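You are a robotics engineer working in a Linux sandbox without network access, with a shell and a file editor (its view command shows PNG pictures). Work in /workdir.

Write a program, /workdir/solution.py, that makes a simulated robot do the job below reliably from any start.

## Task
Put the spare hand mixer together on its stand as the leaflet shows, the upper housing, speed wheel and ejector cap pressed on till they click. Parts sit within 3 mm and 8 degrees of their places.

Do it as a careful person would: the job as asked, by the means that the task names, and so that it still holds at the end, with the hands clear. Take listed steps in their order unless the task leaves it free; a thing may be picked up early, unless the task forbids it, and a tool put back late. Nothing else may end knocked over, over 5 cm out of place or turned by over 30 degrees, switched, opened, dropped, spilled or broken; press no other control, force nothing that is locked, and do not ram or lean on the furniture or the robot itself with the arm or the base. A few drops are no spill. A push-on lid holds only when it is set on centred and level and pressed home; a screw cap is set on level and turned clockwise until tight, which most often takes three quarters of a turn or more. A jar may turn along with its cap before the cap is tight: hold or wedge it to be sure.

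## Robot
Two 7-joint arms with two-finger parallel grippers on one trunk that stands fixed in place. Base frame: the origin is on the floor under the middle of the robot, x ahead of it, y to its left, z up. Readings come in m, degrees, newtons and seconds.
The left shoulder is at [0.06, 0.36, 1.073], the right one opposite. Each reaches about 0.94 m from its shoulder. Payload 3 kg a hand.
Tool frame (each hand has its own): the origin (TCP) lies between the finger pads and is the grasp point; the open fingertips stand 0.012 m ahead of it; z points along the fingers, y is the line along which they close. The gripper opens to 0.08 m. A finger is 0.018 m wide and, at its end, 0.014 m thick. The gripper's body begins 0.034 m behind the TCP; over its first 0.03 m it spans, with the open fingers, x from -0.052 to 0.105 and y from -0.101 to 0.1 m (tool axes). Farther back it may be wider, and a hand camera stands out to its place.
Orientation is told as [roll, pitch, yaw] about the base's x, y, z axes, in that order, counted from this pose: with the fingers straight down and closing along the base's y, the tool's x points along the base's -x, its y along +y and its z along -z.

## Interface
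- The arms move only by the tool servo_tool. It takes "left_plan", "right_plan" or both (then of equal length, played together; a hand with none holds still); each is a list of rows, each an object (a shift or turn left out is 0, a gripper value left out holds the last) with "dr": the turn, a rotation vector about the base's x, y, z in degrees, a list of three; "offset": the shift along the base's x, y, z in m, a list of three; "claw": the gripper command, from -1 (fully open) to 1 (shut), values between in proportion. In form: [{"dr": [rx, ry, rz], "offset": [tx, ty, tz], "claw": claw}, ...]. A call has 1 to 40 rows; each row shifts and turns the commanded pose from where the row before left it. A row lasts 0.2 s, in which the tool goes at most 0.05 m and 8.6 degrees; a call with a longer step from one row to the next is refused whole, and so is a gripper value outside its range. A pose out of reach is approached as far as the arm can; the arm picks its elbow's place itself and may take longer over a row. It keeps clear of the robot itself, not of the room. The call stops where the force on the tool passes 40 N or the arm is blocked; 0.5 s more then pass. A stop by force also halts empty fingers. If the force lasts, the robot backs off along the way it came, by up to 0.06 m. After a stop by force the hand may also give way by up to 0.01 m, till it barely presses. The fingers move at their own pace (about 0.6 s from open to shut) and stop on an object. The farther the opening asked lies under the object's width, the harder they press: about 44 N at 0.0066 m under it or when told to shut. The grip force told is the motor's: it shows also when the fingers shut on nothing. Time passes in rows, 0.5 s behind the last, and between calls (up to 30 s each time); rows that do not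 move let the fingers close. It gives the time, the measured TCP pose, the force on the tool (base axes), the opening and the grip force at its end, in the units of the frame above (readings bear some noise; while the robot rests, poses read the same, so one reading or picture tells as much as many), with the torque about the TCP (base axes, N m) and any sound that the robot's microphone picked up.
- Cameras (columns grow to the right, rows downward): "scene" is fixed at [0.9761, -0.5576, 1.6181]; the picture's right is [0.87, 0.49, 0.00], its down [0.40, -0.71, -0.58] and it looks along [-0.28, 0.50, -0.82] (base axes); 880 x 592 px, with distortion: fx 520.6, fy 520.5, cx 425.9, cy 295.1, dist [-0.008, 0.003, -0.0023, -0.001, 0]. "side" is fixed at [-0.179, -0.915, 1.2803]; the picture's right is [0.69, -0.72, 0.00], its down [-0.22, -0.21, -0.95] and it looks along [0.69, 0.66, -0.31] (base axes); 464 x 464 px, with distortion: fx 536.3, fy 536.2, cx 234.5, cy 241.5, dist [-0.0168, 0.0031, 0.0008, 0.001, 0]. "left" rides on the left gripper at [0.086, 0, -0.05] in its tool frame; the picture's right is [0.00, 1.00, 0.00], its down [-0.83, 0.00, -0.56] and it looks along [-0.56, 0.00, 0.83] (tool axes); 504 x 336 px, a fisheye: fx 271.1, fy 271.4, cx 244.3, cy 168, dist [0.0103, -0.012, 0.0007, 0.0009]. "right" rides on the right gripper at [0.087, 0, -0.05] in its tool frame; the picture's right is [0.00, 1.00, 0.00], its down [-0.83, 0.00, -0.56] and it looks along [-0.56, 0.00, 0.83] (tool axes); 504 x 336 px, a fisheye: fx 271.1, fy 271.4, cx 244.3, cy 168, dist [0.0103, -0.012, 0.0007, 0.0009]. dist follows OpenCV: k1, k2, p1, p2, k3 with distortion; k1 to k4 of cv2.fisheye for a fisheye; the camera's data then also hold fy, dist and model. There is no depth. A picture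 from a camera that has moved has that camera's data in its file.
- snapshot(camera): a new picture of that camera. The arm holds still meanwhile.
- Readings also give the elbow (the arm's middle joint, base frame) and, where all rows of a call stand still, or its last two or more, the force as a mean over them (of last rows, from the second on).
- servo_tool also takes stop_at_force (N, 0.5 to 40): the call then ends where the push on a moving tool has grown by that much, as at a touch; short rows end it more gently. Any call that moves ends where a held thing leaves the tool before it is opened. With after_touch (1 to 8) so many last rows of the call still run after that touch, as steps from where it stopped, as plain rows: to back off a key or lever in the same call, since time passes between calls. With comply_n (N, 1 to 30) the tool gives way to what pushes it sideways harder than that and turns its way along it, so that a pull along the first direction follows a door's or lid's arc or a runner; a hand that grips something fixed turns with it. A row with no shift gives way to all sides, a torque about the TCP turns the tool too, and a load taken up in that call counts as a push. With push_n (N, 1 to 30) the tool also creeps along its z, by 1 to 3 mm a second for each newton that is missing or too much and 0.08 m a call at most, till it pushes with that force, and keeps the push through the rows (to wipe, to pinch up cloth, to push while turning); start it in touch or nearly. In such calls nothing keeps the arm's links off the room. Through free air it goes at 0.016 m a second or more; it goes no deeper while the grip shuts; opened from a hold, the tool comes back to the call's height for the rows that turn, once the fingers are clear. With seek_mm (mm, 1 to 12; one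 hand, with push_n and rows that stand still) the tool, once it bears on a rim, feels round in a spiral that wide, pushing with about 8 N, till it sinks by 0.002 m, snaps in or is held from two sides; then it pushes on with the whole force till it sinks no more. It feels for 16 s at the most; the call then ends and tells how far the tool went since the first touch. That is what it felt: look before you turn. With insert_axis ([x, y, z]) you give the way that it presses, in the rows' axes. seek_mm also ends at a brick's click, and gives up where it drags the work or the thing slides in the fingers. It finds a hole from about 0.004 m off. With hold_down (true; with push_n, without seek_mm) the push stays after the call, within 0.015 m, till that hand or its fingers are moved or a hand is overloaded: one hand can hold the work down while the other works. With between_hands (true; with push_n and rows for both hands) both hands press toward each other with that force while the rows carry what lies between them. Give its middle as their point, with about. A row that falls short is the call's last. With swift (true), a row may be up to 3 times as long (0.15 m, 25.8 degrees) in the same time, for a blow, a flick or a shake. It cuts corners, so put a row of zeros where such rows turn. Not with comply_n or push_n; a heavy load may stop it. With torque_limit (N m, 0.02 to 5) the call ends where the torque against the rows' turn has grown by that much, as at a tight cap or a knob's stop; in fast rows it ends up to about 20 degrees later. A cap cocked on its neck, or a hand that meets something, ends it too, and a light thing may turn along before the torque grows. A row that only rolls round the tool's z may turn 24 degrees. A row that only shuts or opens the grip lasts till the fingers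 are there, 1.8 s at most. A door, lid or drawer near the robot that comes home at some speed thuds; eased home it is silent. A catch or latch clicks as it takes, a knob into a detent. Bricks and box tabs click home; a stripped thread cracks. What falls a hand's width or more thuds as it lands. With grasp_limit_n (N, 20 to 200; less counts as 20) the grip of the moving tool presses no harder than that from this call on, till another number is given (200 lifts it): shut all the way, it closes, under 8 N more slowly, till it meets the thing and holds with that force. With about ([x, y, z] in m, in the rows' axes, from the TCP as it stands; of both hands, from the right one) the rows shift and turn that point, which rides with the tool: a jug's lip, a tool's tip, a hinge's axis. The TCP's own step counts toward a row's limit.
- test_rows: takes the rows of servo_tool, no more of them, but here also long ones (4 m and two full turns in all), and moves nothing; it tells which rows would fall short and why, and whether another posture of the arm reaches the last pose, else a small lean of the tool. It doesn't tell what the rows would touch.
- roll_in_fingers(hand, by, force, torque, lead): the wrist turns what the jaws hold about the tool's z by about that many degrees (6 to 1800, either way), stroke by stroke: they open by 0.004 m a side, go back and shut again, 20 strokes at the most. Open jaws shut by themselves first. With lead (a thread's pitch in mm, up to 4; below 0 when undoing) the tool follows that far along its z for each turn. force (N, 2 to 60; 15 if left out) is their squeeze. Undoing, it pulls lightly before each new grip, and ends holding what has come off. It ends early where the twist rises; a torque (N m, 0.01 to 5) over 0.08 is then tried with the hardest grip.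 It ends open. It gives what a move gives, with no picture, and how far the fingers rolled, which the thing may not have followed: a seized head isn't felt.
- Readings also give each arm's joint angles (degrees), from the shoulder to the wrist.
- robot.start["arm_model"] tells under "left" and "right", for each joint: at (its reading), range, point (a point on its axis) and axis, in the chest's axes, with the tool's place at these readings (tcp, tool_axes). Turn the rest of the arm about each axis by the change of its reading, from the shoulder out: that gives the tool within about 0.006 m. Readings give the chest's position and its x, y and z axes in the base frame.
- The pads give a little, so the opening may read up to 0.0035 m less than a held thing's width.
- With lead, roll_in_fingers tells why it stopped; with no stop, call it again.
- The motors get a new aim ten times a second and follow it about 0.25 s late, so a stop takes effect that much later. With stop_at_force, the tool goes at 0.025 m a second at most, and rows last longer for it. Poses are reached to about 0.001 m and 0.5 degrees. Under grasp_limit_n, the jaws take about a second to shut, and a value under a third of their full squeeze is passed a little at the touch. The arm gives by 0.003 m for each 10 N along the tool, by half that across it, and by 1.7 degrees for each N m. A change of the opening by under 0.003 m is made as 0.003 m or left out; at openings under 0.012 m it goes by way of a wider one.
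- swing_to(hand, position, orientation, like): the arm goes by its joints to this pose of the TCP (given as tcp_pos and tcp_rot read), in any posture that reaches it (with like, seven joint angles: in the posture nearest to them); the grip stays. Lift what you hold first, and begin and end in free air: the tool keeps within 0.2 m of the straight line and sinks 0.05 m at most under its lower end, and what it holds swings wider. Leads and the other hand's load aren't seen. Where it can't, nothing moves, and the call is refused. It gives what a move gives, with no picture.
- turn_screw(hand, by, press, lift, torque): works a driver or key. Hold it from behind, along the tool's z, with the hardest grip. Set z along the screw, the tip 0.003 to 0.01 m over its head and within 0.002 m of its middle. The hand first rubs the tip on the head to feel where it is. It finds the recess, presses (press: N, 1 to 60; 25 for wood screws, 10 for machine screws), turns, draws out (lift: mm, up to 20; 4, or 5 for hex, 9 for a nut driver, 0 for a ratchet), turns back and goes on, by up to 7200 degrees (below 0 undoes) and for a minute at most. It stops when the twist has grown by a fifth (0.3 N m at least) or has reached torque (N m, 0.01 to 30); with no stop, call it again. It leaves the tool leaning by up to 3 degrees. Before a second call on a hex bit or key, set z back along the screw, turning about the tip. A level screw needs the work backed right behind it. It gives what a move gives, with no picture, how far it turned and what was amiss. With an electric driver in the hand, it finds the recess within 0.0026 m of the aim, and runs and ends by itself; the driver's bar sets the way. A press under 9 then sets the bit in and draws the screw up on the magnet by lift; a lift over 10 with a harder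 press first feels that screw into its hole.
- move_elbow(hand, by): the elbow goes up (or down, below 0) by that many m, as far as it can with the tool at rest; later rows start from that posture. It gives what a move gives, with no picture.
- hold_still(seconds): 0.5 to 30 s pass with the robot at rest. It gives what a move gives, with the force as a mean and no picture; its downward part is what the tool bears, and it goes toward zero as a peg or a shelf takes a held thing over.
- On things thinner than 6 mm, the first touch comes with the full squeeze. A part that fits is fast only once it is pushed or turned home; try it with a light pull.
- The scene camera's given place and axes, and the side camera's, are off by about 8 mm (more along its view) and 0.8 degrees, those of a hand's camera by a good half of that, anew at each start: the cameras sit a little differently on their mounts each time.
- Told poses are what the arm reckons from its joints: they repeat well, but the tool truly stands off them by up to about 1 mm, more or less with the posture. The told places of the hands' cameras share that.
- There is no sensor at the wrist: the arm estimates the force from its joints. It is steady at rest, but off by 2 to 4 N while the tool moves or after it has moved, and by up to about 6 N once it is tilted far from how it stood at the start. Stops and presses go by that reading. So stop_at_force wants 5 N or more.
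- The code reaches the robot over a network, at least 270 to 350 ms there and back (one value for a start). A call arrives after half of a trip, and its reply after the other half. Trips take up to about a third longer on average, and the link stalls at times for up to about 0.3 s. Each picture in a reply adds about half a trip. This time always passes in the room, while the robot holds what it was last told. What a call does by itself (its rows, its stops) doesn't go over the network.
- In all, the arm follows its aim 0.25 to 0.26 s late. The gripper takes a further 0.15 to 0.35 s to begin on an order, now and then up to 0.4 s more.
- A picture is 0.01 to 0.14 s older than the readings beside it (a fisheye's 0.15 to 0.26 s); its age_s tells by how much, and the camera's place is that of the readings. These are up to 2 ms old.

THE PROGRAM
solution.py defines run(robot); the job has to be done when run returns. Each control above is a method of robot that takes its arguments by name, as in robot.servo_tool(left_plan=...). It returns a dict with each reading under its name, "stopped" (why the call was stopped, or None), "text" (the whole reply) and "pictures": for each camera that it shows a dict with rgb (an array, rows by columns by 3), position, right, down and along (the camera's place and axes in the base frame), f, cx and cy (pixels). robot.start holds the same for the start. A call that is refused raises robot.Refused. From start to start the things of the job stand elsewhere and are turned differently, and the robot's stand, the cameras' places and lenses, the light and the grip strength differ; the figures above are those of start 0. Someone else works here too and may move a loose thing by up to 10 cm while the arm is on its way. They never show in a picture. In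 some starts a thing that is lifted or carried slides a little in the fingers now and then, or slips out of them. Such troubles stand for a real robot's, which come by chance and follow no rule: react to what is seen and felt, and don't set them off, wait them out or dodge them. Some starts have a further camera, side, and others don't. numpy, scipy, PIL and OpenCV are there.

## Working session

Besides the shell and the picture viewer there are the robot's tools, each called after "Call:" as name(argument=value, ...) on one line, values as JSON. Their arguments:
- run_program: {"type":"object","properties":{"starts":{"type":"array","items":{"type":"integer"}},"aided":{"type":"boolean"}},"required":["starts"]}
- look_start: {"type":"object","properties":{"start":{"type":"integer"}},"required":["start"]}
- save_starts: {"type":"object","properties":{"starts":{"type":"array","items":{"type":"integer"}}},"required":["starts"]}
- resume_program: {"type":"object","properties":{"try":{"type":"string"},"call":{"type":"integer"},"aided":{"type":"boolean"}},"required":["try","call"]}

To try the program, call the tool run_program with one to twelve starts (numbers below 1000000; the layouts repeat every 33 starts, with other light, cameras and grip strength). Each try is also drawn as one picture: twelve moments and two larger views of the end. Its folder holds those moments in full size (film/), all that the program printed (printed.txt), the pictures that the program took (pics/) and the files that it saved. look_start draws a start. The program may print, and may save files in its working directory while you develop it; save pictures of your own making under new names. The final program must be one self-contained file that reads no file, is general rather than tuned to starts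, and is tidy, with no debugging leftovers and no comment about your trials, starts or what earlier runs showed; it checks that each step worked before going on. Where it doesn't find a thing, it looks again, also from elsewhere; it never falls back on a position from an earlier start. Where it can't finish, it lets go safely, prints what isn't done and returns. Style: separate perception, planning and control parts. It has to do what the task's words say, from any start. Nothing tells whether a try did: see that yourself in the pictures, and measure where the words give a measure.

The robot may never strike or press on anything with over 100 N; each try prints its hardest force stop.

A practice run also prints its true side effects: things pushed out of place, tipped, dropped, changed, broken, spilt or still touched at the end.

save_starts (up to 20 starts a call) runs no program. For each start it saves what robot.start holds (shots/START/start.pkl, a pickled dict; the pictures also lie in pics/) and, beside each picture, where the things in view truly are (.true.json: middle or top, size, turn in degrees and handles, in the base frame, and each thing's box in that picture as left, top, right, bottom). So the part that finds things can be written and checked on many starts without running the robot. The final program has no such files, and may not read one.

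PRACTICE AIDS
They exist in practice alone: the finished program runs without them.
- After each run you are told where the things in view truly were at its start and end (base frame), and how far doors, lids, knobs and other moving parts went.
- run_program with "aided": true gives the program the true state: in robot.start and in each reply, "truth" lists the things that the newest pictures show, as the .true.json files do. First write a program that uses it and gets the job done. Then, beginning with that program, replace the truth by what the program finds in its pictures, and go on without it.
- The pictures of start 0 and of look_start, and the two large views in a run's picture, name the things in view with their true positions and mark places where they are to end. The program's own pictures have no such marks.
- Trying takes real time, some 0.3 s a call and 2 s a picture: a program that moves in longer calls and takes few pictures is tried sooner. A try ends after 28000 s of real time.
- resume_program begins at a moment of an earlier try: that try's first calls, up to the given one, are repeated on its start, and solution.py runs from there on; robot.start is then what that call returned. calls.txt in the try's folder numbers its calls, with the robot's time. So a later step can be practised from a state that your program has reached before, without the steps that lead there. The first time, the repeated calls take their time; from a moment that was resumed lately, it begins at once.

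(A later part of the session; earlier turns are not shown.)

```bash
cd /workdir && cat src/h_plan.py
```

```text
# ======================================================================================
# Planning
# ======================================================================================


class Step(NamedTuple):
    """One part's place in the assembly."""
    kind: Kind
    parent: Kind
    place: tuple            # of its origin on the parent
    entry: float            # the height over the seat at which it meets its pocket, pin or lip
    fall: float = 0.0       # how far over the seat it may be let go, where the fingers cannot follow it
    clicks: bool = False

    @property
    def seat(self):
        return shift(*self.place)

    def holds(self, pose):
        """Tells whether a pose on the parent is this seat, as nearly as a picture can show."""
        far, angle = self.kind.offset(pose, self.seat)
        if self.kind is BEATER:
            return distance(pose, self.seat) < 5 and lean(pose) < 6
        return far < 3.2 and angle < max(5, 200 / self.kind.shape.radius)


STEPS = [
    Step(LOWER, STAND, (-16, 0, 20), 8.0),
    Step(MOTOR, LOWER, (0, 0, 4), 10.7, fall=7),
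    Step(WHEEL, LOWER, (-50, 17.5, 6), 10.8, fall=6),
    Step(WHEEL, LOWER, (-50, -17.5, 6), 10.8, fall=6),
    Step(BRUSH, LOWER, (33.5, 19.5, 4), 10.7, fall=7),
    Step(BRUSH, LOWER, (33.5, -19.5, 4), 10.7, fall=7),
    Step(SWITCH, LOWER, (74, 0, 4), 11.6, fall=7),
    Step(YOKE, LOWER, (-50, 0, 38), 11.6),
    Step(SPRING, YOKE, (0, 0, 8.5), 15.5),
    Step(UPPER, LOWER, (0, 0, 27.6), 6.2, clicks=True),
    Step(CAP, UPPER, (-56, 0, 94), 8.7, clicks=True),
    Step(DIAL, UPPER, (-20, 0, 94), 7.8, clicks=True),
    Step(BEATER, STAND, (102, 28, 20), 25.6),
    Step(BEATER, STAND, (102, -28, 20), 25.6),
]

# What a grasp is good for: to set the part in, to pass it to the other hand, to put it down in a
# better way, or just to get it away from where it is.
TO_SEAT, TO_PASS, TO_MOVE, TO_FREE = "seat", "pass", "move", "free"


class Grasp(NamedTuple):
    pose: np.ndarray        # of the tool, in the part's frame
    width: float
    cost: float
    use: str = TO_SEAT
    spare: float = 15.0     # how much wider the fingers are on their way to it

    @property
    def approach_opening(self):
        return min(80.0, self.width + self.spare)

    @property
    def release_opening(self):
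        return min(80.0, self.width + 8)


def pinches(points, yaws, width, tilts=(0, -8, 8, -15, 15, -22, 22, -30, 30), cost=0.0, use=TO_SEAT, depth=0.0):
    """Grasps of a width at these points, so deep on the pads; the first point and tilt are liked best."""
    return [Grasp(pointing(*point, yaw, tilt) @ shift(z=-depth), width,
                  cost + 0.2 * (point != points[0]) + (tilt - tilts[0]) ** 2 / 500, use)
            for point in points for yaw in yaws for tilt in tilts]


STEM_YAWS = (0, -10, 10, -20, 20, -30, 30, -40, 40)
GRASPS = {
    LOWER: pinches([(-5, -38, 30), (-20, -38, 30), (-5, 38, 30), (-20, 38, 30)], (0, 180), 6.5),
    MOTOR: pinches([(0, 0, 38)], (0, 180), 44),
    WHEEL: pinches([(0, 0, 35.5)], (0,), 13),
    BRUSH: pinches([(0, 0, 38.5), (-2.5, 0, 38.5), (2.5, 0, 38.5)], (0,), 14)
    + pinches([(0, 0, 38.5)], (90,), 12, cost=0.5),
    SWITCH: pinches([(0, 0, 36), (-2.5, 0, 36), (2.5, 0, 36)], (0,), 26) + pinches([(0, 0, 36)], (90,), 12, cost=0.5),
    YOKE: pinches([(0, 0, 14.5), (0, 0, 16)], (90,), 18),
    SPRING: pinches([(0, 0, 17)], (0,), 13),
    UPPER: pinches([(5, 0, 86), (-10, 0, 86), (25, 0, 86)], (180,), 26) + pinches([(5, 0, 86)], (0,), 26, cost=2),
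    CAP: pinches([(0, 0, 15), (0, 0, 16.5)], (0,), 17.8),
    DIAL: pinches([(0, 0, 14.5), (0, 0, 16)], (0,), 21),
    BEATER: pinches([(0, 0, 112)], (0,), 45, (50, 42, 58, 70, 80, 90), use=TO_PASS)
    + pinches([(0, 0, 50)], STEM_YAWS, 6, (-90, -85))
    + pinches([(0, 0, 50), (0, 0, 58)], STEM_YAWS, 6, (-90, -85), cost=3, depth=5),
}

# Where each part can be pinched, however it lies: points between two faces, the line's yaw and the width.
PINCH_SITES = {
    LOWER: [([(x, y, 26) for x in (-5, -25, 20) for y in (-38, 38)], 0, 6.5)],
    MOTOR: [([(0, 0, 20), (0, 0, 30)], 0, 44), ([(0, -14, 5), (0, 14, 5)], 90, 26)],
    WHEEL: [([(0, 0, 27)], 0, 13), ([(0, 0, 16)], 0, 28.8), ([(0, 0, 38), (0, 0, 4)], 0, 8)],
    BRUSH: [([(0, 0, z) for z in (26, 18, 31, 8)], yaw, width) for yaw, width in ((0, 14), (90, 12))],
    SWITCH: [([(0, 0, z) for z in (24, 17, 29, 8)], yaw, width) for yaw, width in ((0, 26), (90, 12))],
    YOKE: [([(0, y, 4) for y in (0, -12, 12, -23, 23)], 90, 18), ([(0, 0, 4), (-5, 0, 4), (5, 0, 4)], 0, 56),
           ([(0, 0, 18)], 0, 6.9)],
    SPRING: [([(0, 0, 8), (0, 0, 11), (0, 0, 5)], 0, 13)],
    UPPER: [([(5, 0, 82), (-25, 0, 82), (30, 0, 82)], 0, 26), ([(-56.75, 0, 60), (56, 0, 60)], 90, 25.5)],
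    CAP: [([(0, 0, 7.5), (0, 0, 10)], 0, 17.8)],
    DIAL: [([(0, 0, 6), (0, 0, 8)], 0, 21)],
    BEATER: [([(0, 0, 58), (0, 0, 45), (0, 0, 25)], yaw, 6) for yaw in range(0, 90, 15)],
}

# The leans at which a part rests on a table, and how far off upright it may be let go without toppling.
RESTS = {LOWER: (0,), UPPER: (0,), WHEEL: (0, 49, 115), BEATER: (80,)}
STEADY = {WHEEL: 2, BRUSH: 6, SWITCH: 6, SPRING: 12, LOWER: 8, UPPER: 20, MOTOR: 20, YOKE: 20, CAP: 20, DIAL: 20}

ON_PADS = [(x, z, (x * x + z * z) / 25) for x, z in ((0, 2), (0, 6), (-5, 7), (5, 7), (-6.5, 8.3), (6.5, 8.3))]
REGRASP_COST = 25.0


def square_grasps(part):
    """Pinches from all round, on all of the pads, that serve to put the part down in a better way."""
    grasps, spun = [], np.array([part.placed() @ spin for spin in part.kind.spins])
    for points, yaw, width in PINCH_SITES[part.kind]:
        for point, side, tilt in product(points, (0, 180) if part.kind.period == 360 else (0,), range(0, 360, 8)):
            pose = pointing(*point, yaw + side, tilt)
            if np.any((spun @ pose)[:, 2, 2] < -0.5):
                grasps += [Grasp(pose @ shift(-x, 0, -z), width, 0.5 * (point != points[0]) + cost, TO_MOVE)
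                           for x, z, cost in ON_PADS]
    return grasps


def skew_grasps(part):
    """Pinches that do not lie square on the part, to get it out of a corner or from the end of the reach."""
    kind, grasps, back = part.kind, [], inverse(part.placed())
    for yaw, tilt, roll in product(range(0, 360, 15), (0, -15, 15, -30, 30), (0, -10, 10, -20, 20)):
        hand = back @ pointing(0, 0, 0, yaw, tilt) @ turn(x=roll)
        for points, line, width in PINCH_SITES[kind]:
            across = max(abs(hand[:3, 1] @ (spin @ turn(z=line))[:3, 1]) for spin in kind.spins)
            skew = np.degrees(np.arccos(min(across, 1)))
            for point, (x, z, cost) in product(points if skew < 42 else (), ON_PADS[1:4]):
                hand[:3, 3] = point
                pose = hand @ shift(-x, 0, -z)
                cloud = apply(inverse(pose), kind.shape.cloud)
                between = cloud[(np.abs(cloud[:, 0]) < 9) & (np.abs(cloud[:, 2] - 3) < 9) & (np.abs(cloud[:, 1]) < width + 8), 1]
                if len(between) and abs(between.max() + between.min()) < 6 and np.ptp(between) < 70:
                    grasps.append(Grasp(pose, max(width, np.ptp(between)), cost + 4 + skew / 2, TO_FREE))
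    return grasps


def hand_boxes(opening, width=None):
    """The low and high corners of boxes round the hand; with a width, the fingers' way to it is included."""
    inner, outer = (opening if width is None else width) / 2, opening / 2
    finger = np.array([[[-9, inner, -6], [9, outer + 14, 12.5]], [[-9.5, inner + 8, -15], [9.5, outer + 19, -6]],
                       [[-10, inner + 9, -25], [10, outer + 23, -15]], [[-11, inner + 11, -34], [11, outer + 27, -25]]])
    body = [[[-32, -102, -110], [32, 102, -34]], [[-53, -30, -90], [-32, 30, -44]], [[32, -25, -100], [96, 25, -48]],
            [[96, -25, -100], [106, 25, -56]], [[-50, -50, -260], [50, 50, -110]]]
    return np.concatenate([finger, np.sort(finger * [1, -1, 1], axis=1), body])


def load_box(kind, pose):
    """A box round a part that has this pose in the hand."""
    points = apply(pose, kind.shape.cloud)
    return np.array([[points.min(axis=0), points.max(axis=0)]])


def hand_body(tool, opening):
    """A hand as an obstacle for the other."""
    shape = Shape(2.5)
    for low, high in hand_boxes(opening):
        shape.box(*(high - low)[:2], low[2], high[2], shift(*(high + low)[:2] / 2))
    return Body(Kind("hand", shape, []), tool)


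def gap(tool, boxes, body, horizon=20.0):
    """The distance from the boxes to the body, up to the horizon; below 0 where they cut into it."""
    shape, local, least = body.kind.shape, inverse(tool) @ body.placed(), horizon
    middle = apply(local, shape.middle)
    near = np.linalg.norm(middle - np.clip(middle, boxes[:, 0], boxes[:, 1]), axis=1) < shape.radius + horizon
    points = local[:3, :3] @ shape.cloud.T + local[:3, 3:] if near.any() else None
    for low, high in boxes[near]:
        close = points[:, (points[2] > low[2] - least - 20) & (points[2] < high[2] + max(least, 0))]
        outside = np.maximum(low[:, None] - close, close - high[:, None])
        distances = np.linalg.norm(np.maximum(outside, 0), axis=0) + np.minimum(outside.max(axis=0), 0)
        least = distances.min(initial=least)
    return least


def lowest(tool, boxes):
    """The height of each box's lowest corner."""
    return tool[2, 3] + (boxes * tool[2, :3]).min(axis=1).sum(axis=1)


def too_low(tool, boxes, level):
    """How far the hand has to rise for its fingers, and with more room its body, to be clear of the level."""
    heights = lowest(tool, boxes) - level
    return max(0.8 - heights.min(), 6 - heights[8:].min())


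def crowding(tool, boxes, bodies, room):
    """The cost of having less than so much room round the boxes; infinite where they would touch."""
    cost = 0.0
    for body in bodies:
        free = gap(tool, boxes, body, room)
        if free < 0.3:
            return np.inf
        cost += 4 * (1 - free / room) ** 2
    return cost


def next_probe(probes):
    """Where a hole most likely is, from rows of x, y and the height at which the part stopped there."""
    probes = np.array(probes)
    grid = np.mgrid[-6:6.1:0.5, -6:6.1:0.5].reshape(2, -1).T
    far = np.linalg.norm(grid[:, None] - probes[:, :2], axis=2)
    misfits = []
    for chamfer in (0.0, 3.0):
        rim = probes[:, 2] - np.minimum(far, chamfer)
        misfits.append(2 * np.log1p((rim - np.median(rim, axis=1, keepdims=True)) ** 2 / 0.2).sum(axis=1))
    cost = np.minimum(*misfits) + np.sum(grid ** 2, axis=1) / 4
    return grid[np.argmin(np.where(far.min(axis=1) > 1.2, cost, np.inf))]


class Linkage:
    """An arm's joints, to tell in what posture and how easily it reaches a pose."""

    EASY = np.array([0.0, 35, 0, 95, 0, 50, -45])
    STRAIGHT_ELBOW = 36.0

    def __init__(self, model, chest):
        self.at, self.limits = np.array(model["at"], float), np.array(model["range"], float)
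        self.limits[3, 0] = self.STRAIGHT_ELBOW
        self.points, self.axes = apply(chest, 1000 * np.array(model["point"])), unit(model["axis"]) @ chest[:3, :3].T
        self.tool = shift(*apply(chest, 1000 * np.array(model["tcp"])))
        self.tool[:3, :3] = Rotation.from_matrix(chest[:3, :3] @ np.transpose(model["tool_axes"])).as_matrix()

    def forward(self, joints):
        """The tool's poses, and the joints' points and axes, for rows of joint angles."""
        poses, points, axes = np.tile(np.eye(4), (len(joints), 1, 1)), [], []
        for point, axis, change in zip(self.points, self.axes, (joints - self.at).T):
            points.append(poses[:, :3, :3] @ point + poses[:, :3, 3])
            axes.append(poses[:, :3, :3] @ axis)
            poses[:, :3, :3] = poses[:, :3, :3] @ Rotation.from_rotvec(np.outer(change, axis), degrees=True).as_matrix()
            poses[:, :3, 3] = points[-1] - poses[:, :3, :3] @ point
        return poses @ self.tool, np.stack(points, axis=1), np.stack(axes, axis=1)

    def solve(self, goals):
        """Joint angles for these poses, and a cost of the strain in each that is infinite out of reach."""
        goals = np.array(goals)
        joints = np.tile(self.EASY, (len(goals), 1))
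        joints[:, 0] = np.degrees(np.arctan2(*(goals[:, :2, 3] - self.points[0, :2]).T[::-1]))
        twist = self.forward(joints)[0][:, :3, :3].transpose(0, 2, 1) @ goals[:, :3, :3]
        joints[:, 6] += np.degrees(np.arctan2(twist[:, 1, 0] - twist[:, 0, 1], twist[:, 0, 0] + twist[:, 1, 1]))
        for _ in range(30):
            poses, points, axes = self.forward(joints)
            twist = Rotation.from_matrix(goals[:, :3, :3] @ poses[:, :3, :3].transpose(0, 2, 1)).as_rotvec()
            error = np.c_[goals[:, :3, 3] - poses[:, :3, 3], 200 * twist]
            slopes = np.concatenate([np.cross(axes, poses[:, None, :3, 3] - points), 200 * axes], axis=2)
            normal = slopes.transpose(0, 2, 1) @ slopes + 200 * np.eye(6)
            step = np.degrees(slopes @ np.linalg.solve(normal, error[..., None]))[..., 0]
            joints += step * np.minimum(1, 15 / np.abs(step).max(axis=1, keepdims=True).clip(1e-9))
            joints[:, :6] = np.clip(joints[:, :6], *self.limits[:6].T)
        joints[:, 6] = wrap(joints[:, 6] - self.limits[6].mean()) + self.limits[6].mean()
        margins = np.minimum(joints - self.limits[:, 0], self.limits[:, 1] - joints)
        strain = 10 * np.sum(np.maximum(0, 1 - margins / [35, 25, 35, 35, 35, 40, 60]) ** 2, axis=1)
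        reached = (np.linalg.norm(error, axis=1) < 1) & np.all(margins > [10, 8, 10, 10, 10, 10, 20], axis=1)
        return joints, np.where(reached, strain, np.inf)


class Choice(NamedTuple):
    """A tool pose at which to take or to leave a part."""
    cost: float
    tool: np.ndarray = None
    grasp: Grasp = None
    fall: float = 0.0

    def dearer(self, cost):
        return self._replace(cost=self.cost + cost)


def cheapest(choices, appraise, slack=0.0):
    """The best of the choices, to within the slack, after an appraisal that can only add to their costs."""
    best = Choice(np.inf)
    for choice in sorted(choices, key=lambda c: c.cost):
        if choice.cost + slack >= best.cost:
            break
        best = min(best, appraise(choice), key=lambda c: c.cost)
    return best


def stances(kind, grasp):
    """The ways to put a part down with this grasp, at the origin of a bare table; upright ones cost least."""
    def lowered(pose, cost):
        tool = shift(*-apply(pose, kind.shape.middle)[:2], -np.min(kind.shape.cloud @ pose[2, :3])) @ pose @ grasp.pose
        fall = max(0.0, too_low(tool, boxes, 0) + 0.5)
        return Choice(cost + fall + 4 * (1 + tool[2, 2]), shift(z=fall) @ tool, grasp, fall)

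    line, boxes, choices = unit(grasp.pose[:3, 1] * [1, 1, 0]), hand_boxes(grasp.release_opening), []
    for rest in {sign * rest for rest in RESTS.get(kind, (0, 90)) for sign in (-1, 1)}:
        steady = 15 if rest else STEADY[kind]
        for share in np.linspace(-1, 1, 7):
            choice = lowered(turn(*line * (rest + share * steady)), abs(rest) / 4 + 4 * share ** 2)
            if choice.tool[2, 2] < -0.5 and choice.fall <= steady / 3:
                choices.append(choice)
    anyhow = FINGERS_DOWN @ inverse(grasp.pose)
    anyhow[:3, 3] = 0
    return sorted([*choices, lowered(anyhow, 40)], key=lambda choice: choice.cost)


class Planner:
    """Chooses grasps, postures and ways for one arm."""

    HOVER = 45.0    # how far behind a grasp the hand stops to look

    def __init__(self, bench, linkage):
        self.bench, self.linkage = bench, linkage

    def others(self, *parts):
        return [body for body in self.bench.bodies if body not in parts and not body.held]

    def reachable(self, choices):
        """The choices that the arm reaches with its hand and wrist clear, the strain added to their costs."""
        level = self.bench.level
        choices = [choice for choice in choices if choice.tool[2, 2] < 0.15
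                   and too_low(choice.tool, hand_boxes(choice.grasp.width if choice.grasp else 30), level) < 0]
        if not choices:
            return []
        joints, strains = self.linkage.solve([choice.tool for choice in choices])
        wrists = self.linkage.forward(joints)[1][:, 5]
        room = np.minimum(KDTree(self.bench.cloud()[::4]).query(wrists, distance_upper_bound=100)[0],
                          wrists[:, 2] - level)
        return [choice.dearer(strain) for choice, strain, free in zip(choices, strains, room)
                if strain < np.inf and free > 70]

    def appraise_taking(self, part, choice):
        """Adds the cost of the crowding, with the fingers as far open as there is room for."""
        def crowded(option):
            opening, width = option.grasp.approach_opening, option.grasp.width
            boxes, others = hand_boxes(opening, width), self.others(part)
            if (too_low(option.tool, boxes, self.bench.level) > 0 or gap(option.tool, hand_boxes(opening), part, 1) < 0
                    or option.grasp.use in (TO_MOVE, TO_FREE) and gap(option.tool, hand_boxes(width + 4), part, 1) < 0):
                return Choice(np.inf)
            cost = crowding(option.tool, boxes, others, 12)
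            if cost < np.inf:
                cost += crowding(option.tool @ shift(z=-self.HOVER), boxes, others, 6)
            return option.dearer(cost)

        return cheapest([choice, choice._replace(grasp=choice.grasp._replace(spare=8.0)).dearer(5)], crowded)

    def take(self, part, grasps, sequel):
        """The best tool pose to take the part; sequel tells the cost of going on with a grasp."""
        def appraise(choice):
            cost = sequel(choice.grasp)
            return self.appraise_taking(part, choice.dearer(cost)) if cost < np.inf else Choice(np.inf)

        choices, spun = [], [part.placed() @ spin for spin in part.kind.spins]
        for grasp in grasps:
            for tool in (pose @ grasp.pose for pose in spun[:1 if grasp.use == TO_FREE else None]):
                if grasp.use in (TO_SEAT, TO_PASS):
                    choices.append(Choice(grasp.cost, tool, grasp))
                elif tool[2, 2] < -0.5 and abs(tool[2, 1]) < 0.6:
                    choices.append(Choice(REGRASP_COST + grasp.cost + 4 * (1 + tool[2, 2]) + 8 * abs(tool[2, 1]), tool, grasp))
        return cheapest(self.reachable(choices), appraise, 0.5)

    def leavings(self, step, grasps):
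        """The tool poses at which the arm can set the step's part in with these grasps."""
        spun = [self.bench.goal(step) @ spin for spin in step.kind.spins]
        return self.reachable(Choice(0.0, pose @ grasp.pose, grasp) for grasp in grasps for pose in spun)

    def leave(self, step, leavings):
        """The best of the leavings, each at the best height to let go."""
        others = self.others(*self.bench.loose(step.kind))

        def crowded(choice):
            boxes = hand_boxes(choice.grasp.release_opening, choice.grasp.width)
            return choice.dearer(crowding(shift(z=choice.fall) @ choice.tool, boxes, others, 4))

        falls = np.linspace(0, step.fall, int(np.ceil(step.fall / 1.5)) + 1)
        return cheapest([choice._replace(fall=fall).dearer(0.5 * fall) for choice in leavings for fall in falls], crowded)

    def sequel(self, step):
        """A function that tells what it costs to go on with the step once a grasp is made."""
        leavings, known = self.leavings(step, [grasp for grasp in GRASPS[step.kind] if grasp.use == TO_SEAT]), {}

        def appraise(grasp):
            if grasp.use in (TO_MOVE, TO_FREE):
                return stances(step.kind, grasp)[0].cost
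            if grasp.use == TO_PASS:
                return np.inf if leavings else 0.0
            return self.leave(step, [choice for choice in leavings if choice.grasp is grasp]).cost

        def cost(grasp):
            key = grasp.use, grasp.pose.tobytes()
            if key not in known:
                known[key] = appraise(grasp)
            return known[key]

        return cost

    def put_down(self, part, grasp, near, outlook):
        """The best tool pose to put a held part on the table; outlook tells what it costs to take it up from there."""
        grasp, level = grasp._replace(pose=inverse(part.pose)), self.bench.level
        spots = np.mgrid[WORK_AREA[0, 0] + 75:790:25, WORK_AREA[0, 1] + 150:WORK_AREA[1, 1] - 130:25].reshape(2, -1).T
        room = KDTree(self.bench.cloud()[::4, :2]).query(spots)[0]
        costs = np.linalg.norm(spots - near[:2], axis=1) / 80 + np.abs(spots[:, 0] - 660) / 40 + 400 / (room + 1)
        places = []
        for index in np.argsort(costs):
            if len(places) < 12 and all(np.linalg.norm(spots[index] - spots[other]) > 60 for other in places):
                places.append(index)
        ways = stances(part.kind, grasp)[:3]
        choices = [way._replace(tool=shift(*spots[index], level) @ turn(z=yaw) @ way.tool).dearer(costs[index])
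                   for index in places for yaw in range(0, 360, 30) for way in ways]
        boxes = np.concatenate([hand_boxes(grasp.release_opening, grasp.width), load_box(part.kind, part.pose)])

        def appraise(choice):
            ghost = Body(part.kind, choice.tool @ part.pose)
            if apply(ghost.pose, part.kind.shape.cloud)[:, 0].min() < WORK_AREA[0, 0] + 25:
                return Choice(np.inf)
            cost = sum(crowding(choice.tool @ shift(z=-back), boxes, self.others(), 25) for back in (0, self.HOVER))
            return choice.dearer(cost + min(outlook(ghost), 100)) if cost < np.inf else Choice(np.inf)

        return cheapest(self.reachable(choices), appraise, 12)

    def viewpoint(self, target, far, avoid=()):
        """A tool pose from which the camera looks down on the target past the fingers, from about so far."""
        choices = []
        for factor, yaw, tilt in product((1, 1.25, 1.6), range(-90, 91, 30), (0, -15, 15)):
            tool = pointing(*target, yaw, tilt) @ shift(0.5 * factor * far - 86, 0, 50 - 0.866 * factor * far)
            if all(angle_between(tool[:3, 0], other[:3, 0]) > 45 for other in avoid):
                choices.append(Choice(4 * (factor - 1) + abs(yaw) / 60 + abs(tilt) / 30, tool))
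        choices = [choice for choice in choices if too_low(choice.tool, hand_boxes(30), self.bench.level + 55) < 0]
        return cheapest(self.reachable(choices),
                        lambda choice: choice.dearer(3 * crowding(choice.tool, hand_boxes(30), self.others(), 25))).tool

    def route(self, joints, start, goal, boxes, floor):
        """Poses from start to goal: up, across as low as is clear and over the floor, and down."""
        aim = self.linkage.solve([goal])[0][0]
        count = int(max(distance(start, goal) / 20, np.abs(aim - joints).max() / 4)) + 3
        shares = (1 - np.cos(np.linspace(0, np.pi, count))) / 2
        across = self.linkage.forward(joints + np.outer(shares, aim - joints))[0]
        first, last = (np.r_[0, 0, 0, difference(*pair)[3:]] for pair in ((start, across[0]), (goal, across[-1])))
        across = np.array([nudged(pose, first + share * (last - first)) for pose, share in zip(across, shares)])
        bodies = self.others()
        for height in np.arange(min(start[2, 3], goal[2, 3]), self.bench.level + 330, 12):
            ends = [np.r_[pose[:2, 3], max(pose[2, 3], height)] for pose in (start, goal)]
            across[:, :3, 3] = ends[0] + np.outer(shares, ends[1] - ends[0])
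            if (all(lowest(pose, boxes).min() > floor for pose in across)
                    and all(gap(pose, boxes, body, 15) >= 15 for pose in across for body in bodies)):
                break
        return [across[0], *across, across[-1], goal]


class Strategy:
    """Chooses which hand takes a part and how, with a view to the step that it is for."""

    def __init__(self, bench, planners, step):
        self.bench, self.planners = bench, planners
        self.sequels = {hand: planner.sequel(step) for hand, planner in planners.items()}

    def taking(self, part, tiers=3):
        """The hand and its choice: a grasp that serves the step if there is a good one, else a makeshift."""
        options = []
        for source, good_enough in ((lambda part: GRASPS[part.kind], 30), (square_grasps, 75), (skew_grasps, 0))[:tiers]:
            grasps = source(part)
            options += [(hand, planner.take(part, grasps, self.sequels[hand])) for hand, planner in self.planners.items()]
            best = min(options, key=lambda option: option[1].cost)
            if best[1].cost < good_enough:
                break
        return best

    def outlook(self, ghost):
        """What it costs to take up a part that is let go in this pose, once it has come to rest."""
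        kind = ghost.kind
        rest = min(RESTS.get(kind, (0, 90)), key=lambda rest: abs(rest - lean(ghost.pose)))
        pose = turn(*unit(np.cross(UP, ghost.pose[:3, 2])) * (rest - lean(ghost.pose))) @ ghost.pose
        pose[:3, 3] = *ghost.pose[:2, 3], self.bench.level - np.min(kind.shape.cloud @ pose[2, :3])
        return self.taking(Body(kind, pose), 2 if rest else 1)[1].cost
```

```bash
cd /workdir && cat src/i_control.py src/g_bench.py
```

```text
# ======================================================================================
# Control
# ======================================================================================


class Setback(Exception):
    """Something did not go as planned; the step is taken up again from what is seen."""


class Failure(Exception):
    """The job cannot go on."""


class Link:
    """The robot's latest readings, and the calls that renew them."""

    def __init__(self, robot):
        self.robot, self.reading = robot, robot.start
        self.clicked = False    # whether a catch has been heard since this was last cleared

    def call(self, control, **arguments):
        try:
            self.reading = getattr(self.robot, control)(**arguments)
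        except self.robot.Refused as refusal:
            raise Setback(f"a move was refused: {refusal}") from refusal
        heard = self.reading["text"].partition("heard:")[2].partition("\n")[0]
        self.clicked |= "snap" in heard or "click" in heard
        return self.reading["stopped"]

    def tool(self, hand):
        pose = shift(*1000 * np.array(self.reading[hand + "_tcp_pos"]))
        pose[:3, :3] = Rotation.from_euler("xyz", self.reading[hand + "_tcp_rot"], degrees=True).as_matrix()
        return pose @ FINGERS_DOWN

    @property
    def tools(self):
        return {hand: self.tool(hand) for hand in ("left", "right")}


class Arm:
    """Moves one hand, and takes pictures with its camera."""

    TOUCH = 7.0     # N
    STILL = {"offset": [0.0, 0.0, 0.0]}

    def __init__(self, link, hand, bench):
        self.link, self.hand, self.bench = link, hand, bench
        start = link.robot.start
        chest = shift(*1000 * np.array(start["chest position"]))
        chest[:3, :3] = np.transpose(start["chest axes"])
        self.planner = Planner(bench, Linkage(start["arm_model"][hand], chest))
        self.camera = Camera(start["pictures"][hand], hand, self.pose)
        self.rest = pointing(430, 430 if hand == "left" else -430, bench.level + 280)
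        self.load = self.grasp = None

    @property
    def pose(self):
        return self.link.tool(self.hand)

    @property
    def opening(self):
        return 1000 * self.link.reading[self.hand + "_gripper_width"]

    @property
    def joints(self):
        return np.array(self.link.reading[self.hand + "_joint angles"])

    def look(self):
        picture = self.link.robot.snapshot(camera=self.hand)["pictures"][self.hand]
        return View(picture, self.camera, self.link.tools, self.opening)

    def servo(self, rows, **options):
        stopped = self.link.call("servo_tool", **{self.hand + "_plan": rows}, **options)
        self.check_load("left the tool" in (stopped or ""))
        return stopped

    def check_load(self, gone=False):
        """Raises a setback if the part is out of the fingers, or hangs in them in another way than before."""
        if self.load and (gone or self.opening < self.grasp.width - max(3.5, 0.3 * self.grasp.width)):
            name = self.load.kind.name
            self.link.call("servo_tool", **{self.hand + "_plan": [{"claw": 1.0}, self.STILL, self.STILL]})
            if self.opening < 2:
                self.bench.lose(self.load, self.link.tools)
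                self.load = None
            self.grasp = self.grasp._replace(width=self.opening, use=TO_FREE)
            raise Setback(f"the {name} has slipped in the fingers" if self.load else f"the {name} has slipped out")

    def follow(self, poses, pace=40.0, opening=None, rest=0, **options):
        """Moves through the poses by at most pace mm a row, from where the tool is; tells why it stopped."""
        rows = []
        for start, end in zip([self.pose, *poses], poses):
            step = difference(end, start)
            count = int(max(np.linalg.norm(step[:3]) / pace, np.linalg.norm(step[3:]) / 7.5)) + 1
            rows += [{"offset": list(step[:3] / count / 1000), "dr": list(step[3:] / count)} for _ in range(count)]
        rows += [self.STILL] * rest
        if opening is not None:
            rows[0]["claw"] = 1 - opening / 40
        for first in range(0, len(rows), 40):
            stopped = self.servo(rows[first:first + 40], **options)
            if stopped:
                return stopped
        return None

    def set_opening(self, opening):
        self.servo([{"claw": 1 - opening / 40}])

    def travel(self, goal, opening=None):
        """Goes to a pose in free air, over whatever stands in between, and comes to rest."""
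        boxes = hand_boxes(max(self.opening, opening or 0))
        if self.load:
            boxes = np.concatenate([boxes, load_box(self.load.kind, self.load.pose)])
        for _ in range(2):
            if np.linalg.norm(difference(goal, self.pose)[[0, 1, 3, 4, 5]]) < 15:
                poses = [goal]
            else:
                far = np.linalg.norm((goal - self.pose)[:2, 3]) > 80 and not self.load
                poses = self.planner.route(self.joints, self.pose, goal, boxes, self.bench.level + (115 if far else 20))
            stopped = self.follow(poses, 35, opening, rest=3)
            if stopped:
                raise Setback(f"the {self.hand} arm was stopped on its way: {stopped}")
            if np.linalg.norm(difference(goal, self.pose)) < 4:
                return
        raise Setback(f"the {self.hand} hand did not get to where it was sent")

    def settle(self, goal, pace=10.0):
        """Goes straight to a pose close by, to within the arm's fineness."""
        for _ in range(3):
            if self.follow([goal], pace, rest=2):
                raise Setback(f"the {self.hand} hand met something")
            if np.linalg.norm(difference(goal, self.pose)) < 0.8:
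                break

    def feel(self, goal, pace=2.0):
        """Goes slowly toward a pose, until it touches; tells how far it has left to go."""
        way = unit(goal[:3, 3] - self.pose[:3, 3])
        self.follow([nudged(self.pose, np.r_[way * (way @ (goal - self.pose)[:3, 3]), 0, 0, 0])], pace, rest=1,
                    stop_at_force=self.TOUCH)
        return way @ (goal - self.pose)[:3, 3]

    def lift(self, height, pace=12.0):
        if self.follow([shift(z=height) @ self.pose], pace, rest=3):
            raise Setback(f"the {self.hand} hand was held back")

    def back_away(self, way=45.0):
        self.follow([self.pose @ shift(z=-way)], 12, rest=3)

    def press(self, force):
        """Pushes straight down with this force for a moment."""
        self.servo([self.STILL] * 12, push_n=force, insert_axis=[0, 0, -1])
        self.servo([self.STILL] * 2)

    def take(self, part, grasp, target):
        """Goes in along the fingers and shuts them on the part, which they centre and square."""
        self.settle(target @ shift(z=-22))
        short = self.feel(target, 4)
        trace("at part", short, difference(self.pose, target))  # DEV
        if short > 2.5:
            self.back_away()
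            raise Setback(f"the fingers met something over the {part.kind.name}")
        self.set_opening(0)
        found, (less, more) = self.opening, {TO_MOVE: (5, 4), TO_FREE: (80, 6)}.get(grasp.use, (3.3, 2))
        if not max(2, grasp.width - less) < found < grasp.width + more:
            self.set_opening(grasp.approach_opening)
            self.back_away()
            raise Setback(f"the fingers shut to {found:.1f} mm on the {part.kind.name}, not {grasp.width:.1f} mm")
        actual = inverse(self.pose) @ part.placed(self.link.tools)
        ideal = min((inverse(spin @ grasp.pose) for spin in part.kind.spins[:1 if grasp.use == TO_FREE else None]),
                    key=lambda pose: np.linalg.norm(difference(pose, actual)))
        offset = difference(actual @ inverse(ideal), np.eye(4)) * [1, 0, 1, 0, 1, 0]
        part.pose, part.carrier, part.height = nudged(np.eye(4), offset) @ inverse(grasp.pose), self.hand, None
        self.load, self.grasp = part, grasp._replace(width=found)
        trace("gripped", found, grasp.width, offset)  # DEV

    def release(self):
        """Lets go, and backs away along the fingers."""
        part, self.load = self.load, None
        part.pose, part.carrier = part.placed(self.link.tools), None
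        self.set_opening(self.grasp.release_opening)
        self.back_away()

    def park(self):
        if distance(self.pose, self.rest) > 20:
            self.travel(self.rest)


class Bench:
    """What is known about the things on the table."""

    SURE = 0.4      # the likeness from which a thing counts as seen

    def __init__(self):
        self.level = TABLE_HEIGHT
        self.bodies = []
        self.missing = []       # parts that have to be searched for, each where it was last believed to be

    def all(self, kind):
        return [body for body in self.bodies if body.kind is kind]

    def loose(self, kind):
        return [body for body in self.all(kind) if body.carrier is None]

    def goal(self, step):
        return self.all(step.parent)[0].placed() @ step.seat

    def lose(self, body, tools=None):
        """Notes that a part's place is no longer known."""
        if body in self.bodies:
            self.bodies.remove(body)
            self.missing.append(Body(body.kind, body.placed(tools)))

    def discover(self, views, kind):
        """Looks in the views for one more thing of this kind, where such things stand at first."""
        board = self.all(BOARD)[0] if kind in BOARD_WARE else None
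        level = self.level + (BOARD_TOP if board else 0)
        guesses = []
        for view in views:
            if kind is BEATER:
                spots = [spot for spot in apply(board.pose, BOARD_SOCKETS)
                         if all(np.linalg.norm(spot - other.pose[:3, 3]) > 30 for other in self.all(BEATER))]
            else:
                spots = colour_spots(view, kind, level, [body for body in self.bodies if body is not board])
            if board:
                spots = [spot for spot in spots if board.kind.shape.spans(apply(inverse(board.pose), spot))]
            guesses.append(recognise(view, kind, spots[:3], level, self.bodies))
        return self.adopt(views, [guess for guess in guesses if guess])

    def adopt(self, views, guesses):
        """Takes in the guess, or a look-alike of it, that all views agree with best."""
        results, tried = [], []
        for guess in guesses:
            for twin in guess.kind.look_alikes:
                body = Body(guess.kind, guess.pose @ twin, spread=guess.spread)
                if all(np.abs(difference(body.pose, pose)).max() > 4 for pose in tried):
                    tried.append(body.pose)
                    fit([(view, body) for view in views], [body], self.bodies, (6, 4, 3, 2))
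                    results.append((likeness(views, body, self.bodies) * (1 if self.bears(body) else 0.6), body))
        value, body = max(results, key=lambda result: result[0] * result[1].kind.odds(result[1].pose), default=(0.0, None))
        self.dbg = [(round(r[0], 2), round(lean(r[1].pose))) for r in sorted(results, key=lambda r: -r[0])[:5]]  # DEV
        if value < self.SURE:
            return None
        self.bodies.append(body)
        return body

    def bears(self, body):
        """Tells whether the body rests on the table or on something else, rather than floats or sinks in."""
        points = apply(body.pose, body.kind.shape.cloud)
        height = points[:, 2].min() - self.level
        return abs(height) < 3 or height > 0 and KDTree(self.cloud()).query(points)[0].min() < 6.5

    def traces(self, views, kind, centre, reach):
        """The places within reach of the centre where a thing of this kind may be, the likeliest first."""
        low, high = (np.r_[centre[:2] + sign * reach, self.level + z] for sign, z in ((-1, 0), (1, 170)))
        volume = ColourVolume(views, kind.colours[:1], self.bodies, self.level, low, high, 3.0)
        spots = volume.spots(12 if kind is BEATER else max(4, 0.28 * kind.shape.radius))
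        return [spot for spot in spots if spot[2] - self.ground(spot, kind.shape.radius) < kind.shape.radius + 5]

    def ground(self, point, reach):
        """The height of the highest thing within reach of the plumb line under a point."""
        cloud = self.cloud()
        under = (np.linalg.norm(cloud[:, :2] - point[:2], axis=1) < reach) & (cloud[:, 2] < point[2])
        return cloud[under, 2].max(initial=self.level)

    def cloud(self):
        """Points on all things that are not held."""
        return np.concatenate([apply(body.placed(), body.kind.shape.cloud) for body in self.bodies if not body.held])

    def retrieve(self, views, kind, spot, guesses):
        """Takes in a thing of this kind that lies near the spot in whatever way; guesses are poses to try as well."""
        shape, reach = kind.shape, 1.6 * kind.shape.radius + 8
        volume = ColourVolume(views, kind.colours, self.bodies, self.level, spot - reach, spot + reach, reach / 60 + 0.5)
        poses = volume.poses(shape, spot)
        spots = [spot, *(apply(pose, shape.middle) for pose in poses[:1])]
        standing = recognise(views[0], kind, spots, self.level, self.bodies)
        guesses = [*guesses, *([standing.pose] if standing else [])]
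        flip = shift(*shape.middle) @ turn(x=180) @ shift(*-shape.middle)
        for pose in poses:
            if len(guesses) < 16 and not any(kind.alike(pose, other) for other in guesses):
                guesses += [pose, pose @ flip] if kind.flips else [pose]
        body = self.adopt(views, [Body(kind, pose, spread=TUMBLED) for pose in guesses])
        if body:
            body.strayed = True
            if lean(body.pose) < min(10, 200 / shape.radius) and abs(body.pose[2, 3] - self.level) < 3:
                body.stand_at(self.level).believe(RESTING)
                fit([(view, body) for view in views], [body], self.bodies, (2, 2))
            elif kind.period == 0:
                body.pose = body.pose @ turn(z=np.degrees(np.arctan2(body.pose[2, 1], body.pose[2, 0])))
        return body

    def calibrate(self, views, anchors):
        """Fits the cameras' mounts, and the table's height, to large things that are seen from several places."""
        unknowns = [*{view.camera: None for view in views}, *anchors]
        for anchor in anchors:
            anchor.believe((20, 20, 10, 0.05, 0.05, 20))
        pads = [(view, finger) for view in views for finger in view.fingers]
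        sightings = [(view, anchor) for view in views for anchor in anchors if Edges(view, anchor).in_sight > 0.4]
        solve([Edges(*pad).match(2) for pad in pads]
              + [aligned(view, anchor, self.bodies, 15)[1] for view, anchor in sightings], unknowns, 3)
        fit(pads + sightings, unknowns, self.bodies, (4, 3, 2, 2, 2))
        level = np.mean([anchor.pose[2, 3] for anchor in anchors])
        if abs(level - self.level) > 2.5:
            self.level = level
        for anchor in anchors:
            anchor.stand_at(self.level).believe((20, 20, 0.05, 0.02, 0.02, 20))
        fit(pads + sightings, unknowns, self.bodies, (2, 2))

    def refind(self, view, body):
        """Finds a resting thing anew near its believed place; it is left as it was if it is not there."""
        believed, kind = body.pose, body.kind
        yaws = np.array([-2, -1, 0, 1, 2]) * np.clip(400 / kind.shape.radius, 4, 15)
        if kind.period == 0 or body.strayed:
            yaws = [0]
        body.believe(LEANING if kind in (BEATER, WHEEL) or lean(believed) > 3 else RESTING)
        results = []
        for twin in kind.look_alikes[:1 if body.strayed else 2]:
            poses = [nudged(believed, [0, 0, 0, 0, 0, yaw]) @ twin for yaw in yaws]
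            results.append((best_match(view, body, poses, self.bodies, 6 if body.strayed else 12, 2), body.pose))
        value, body.pose = max(results, key=lambda result: result[0])
        self.dbg = [round(r[0], 2) for r in results]  # DEV
        if value < (0.3 if body.strayed else self.SURE):
            body.pose = believed
            return False
        if kind.period == 0 and lean(believed) <= 3:
            body.pose = body.pose @ turn(z=heading(inverse(body.pose) @ believed))
        return True

    def refit(self, view, body, spread):
        """Corrects the pose of a thing that is near its believed place, and tells how like it is."""
        believed = body.pose
        if Edges(view, body, self.bodies).in_sight < 0.15:
            return 0.0
        body.believe(spread)
        value = best_match(view, body, [body.resting_pose()], self.bodies, 5)
        self.dbg = [round(value, 2)]  # DEV
        if value < 0.3:
            body.pose = believed
        return value

    def refit_held(self, view, part, spread):
        """Corrects the pose of a part in the fingers, where it can shift and turn about the point between them."""
        tool, others = view.tools[part.carrier], [body for body in self.bodies if body is not part]
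        level = Body(None, upright(tool @ turn(z=90), tool[2, 3]) @ turn(z=90))
        pinch = Body(None, np.eye(4), level, spread)
        seen = Body(part.kind, inverse(level.pose) @ tool @ part.pose, pinch)
        solve([aligned(view, seen, others, 5)[1]], [pinch])
        fit([(view, seen)], [pinch], others)
        value = likeness([view], seen, others)
        self.dbg = [round(value, 2), difference(pinch.pose, np.eye(4))]  # DEV
        if value >= 0.3:
            part.pose = inverse(tool) @ seen.placed()
```

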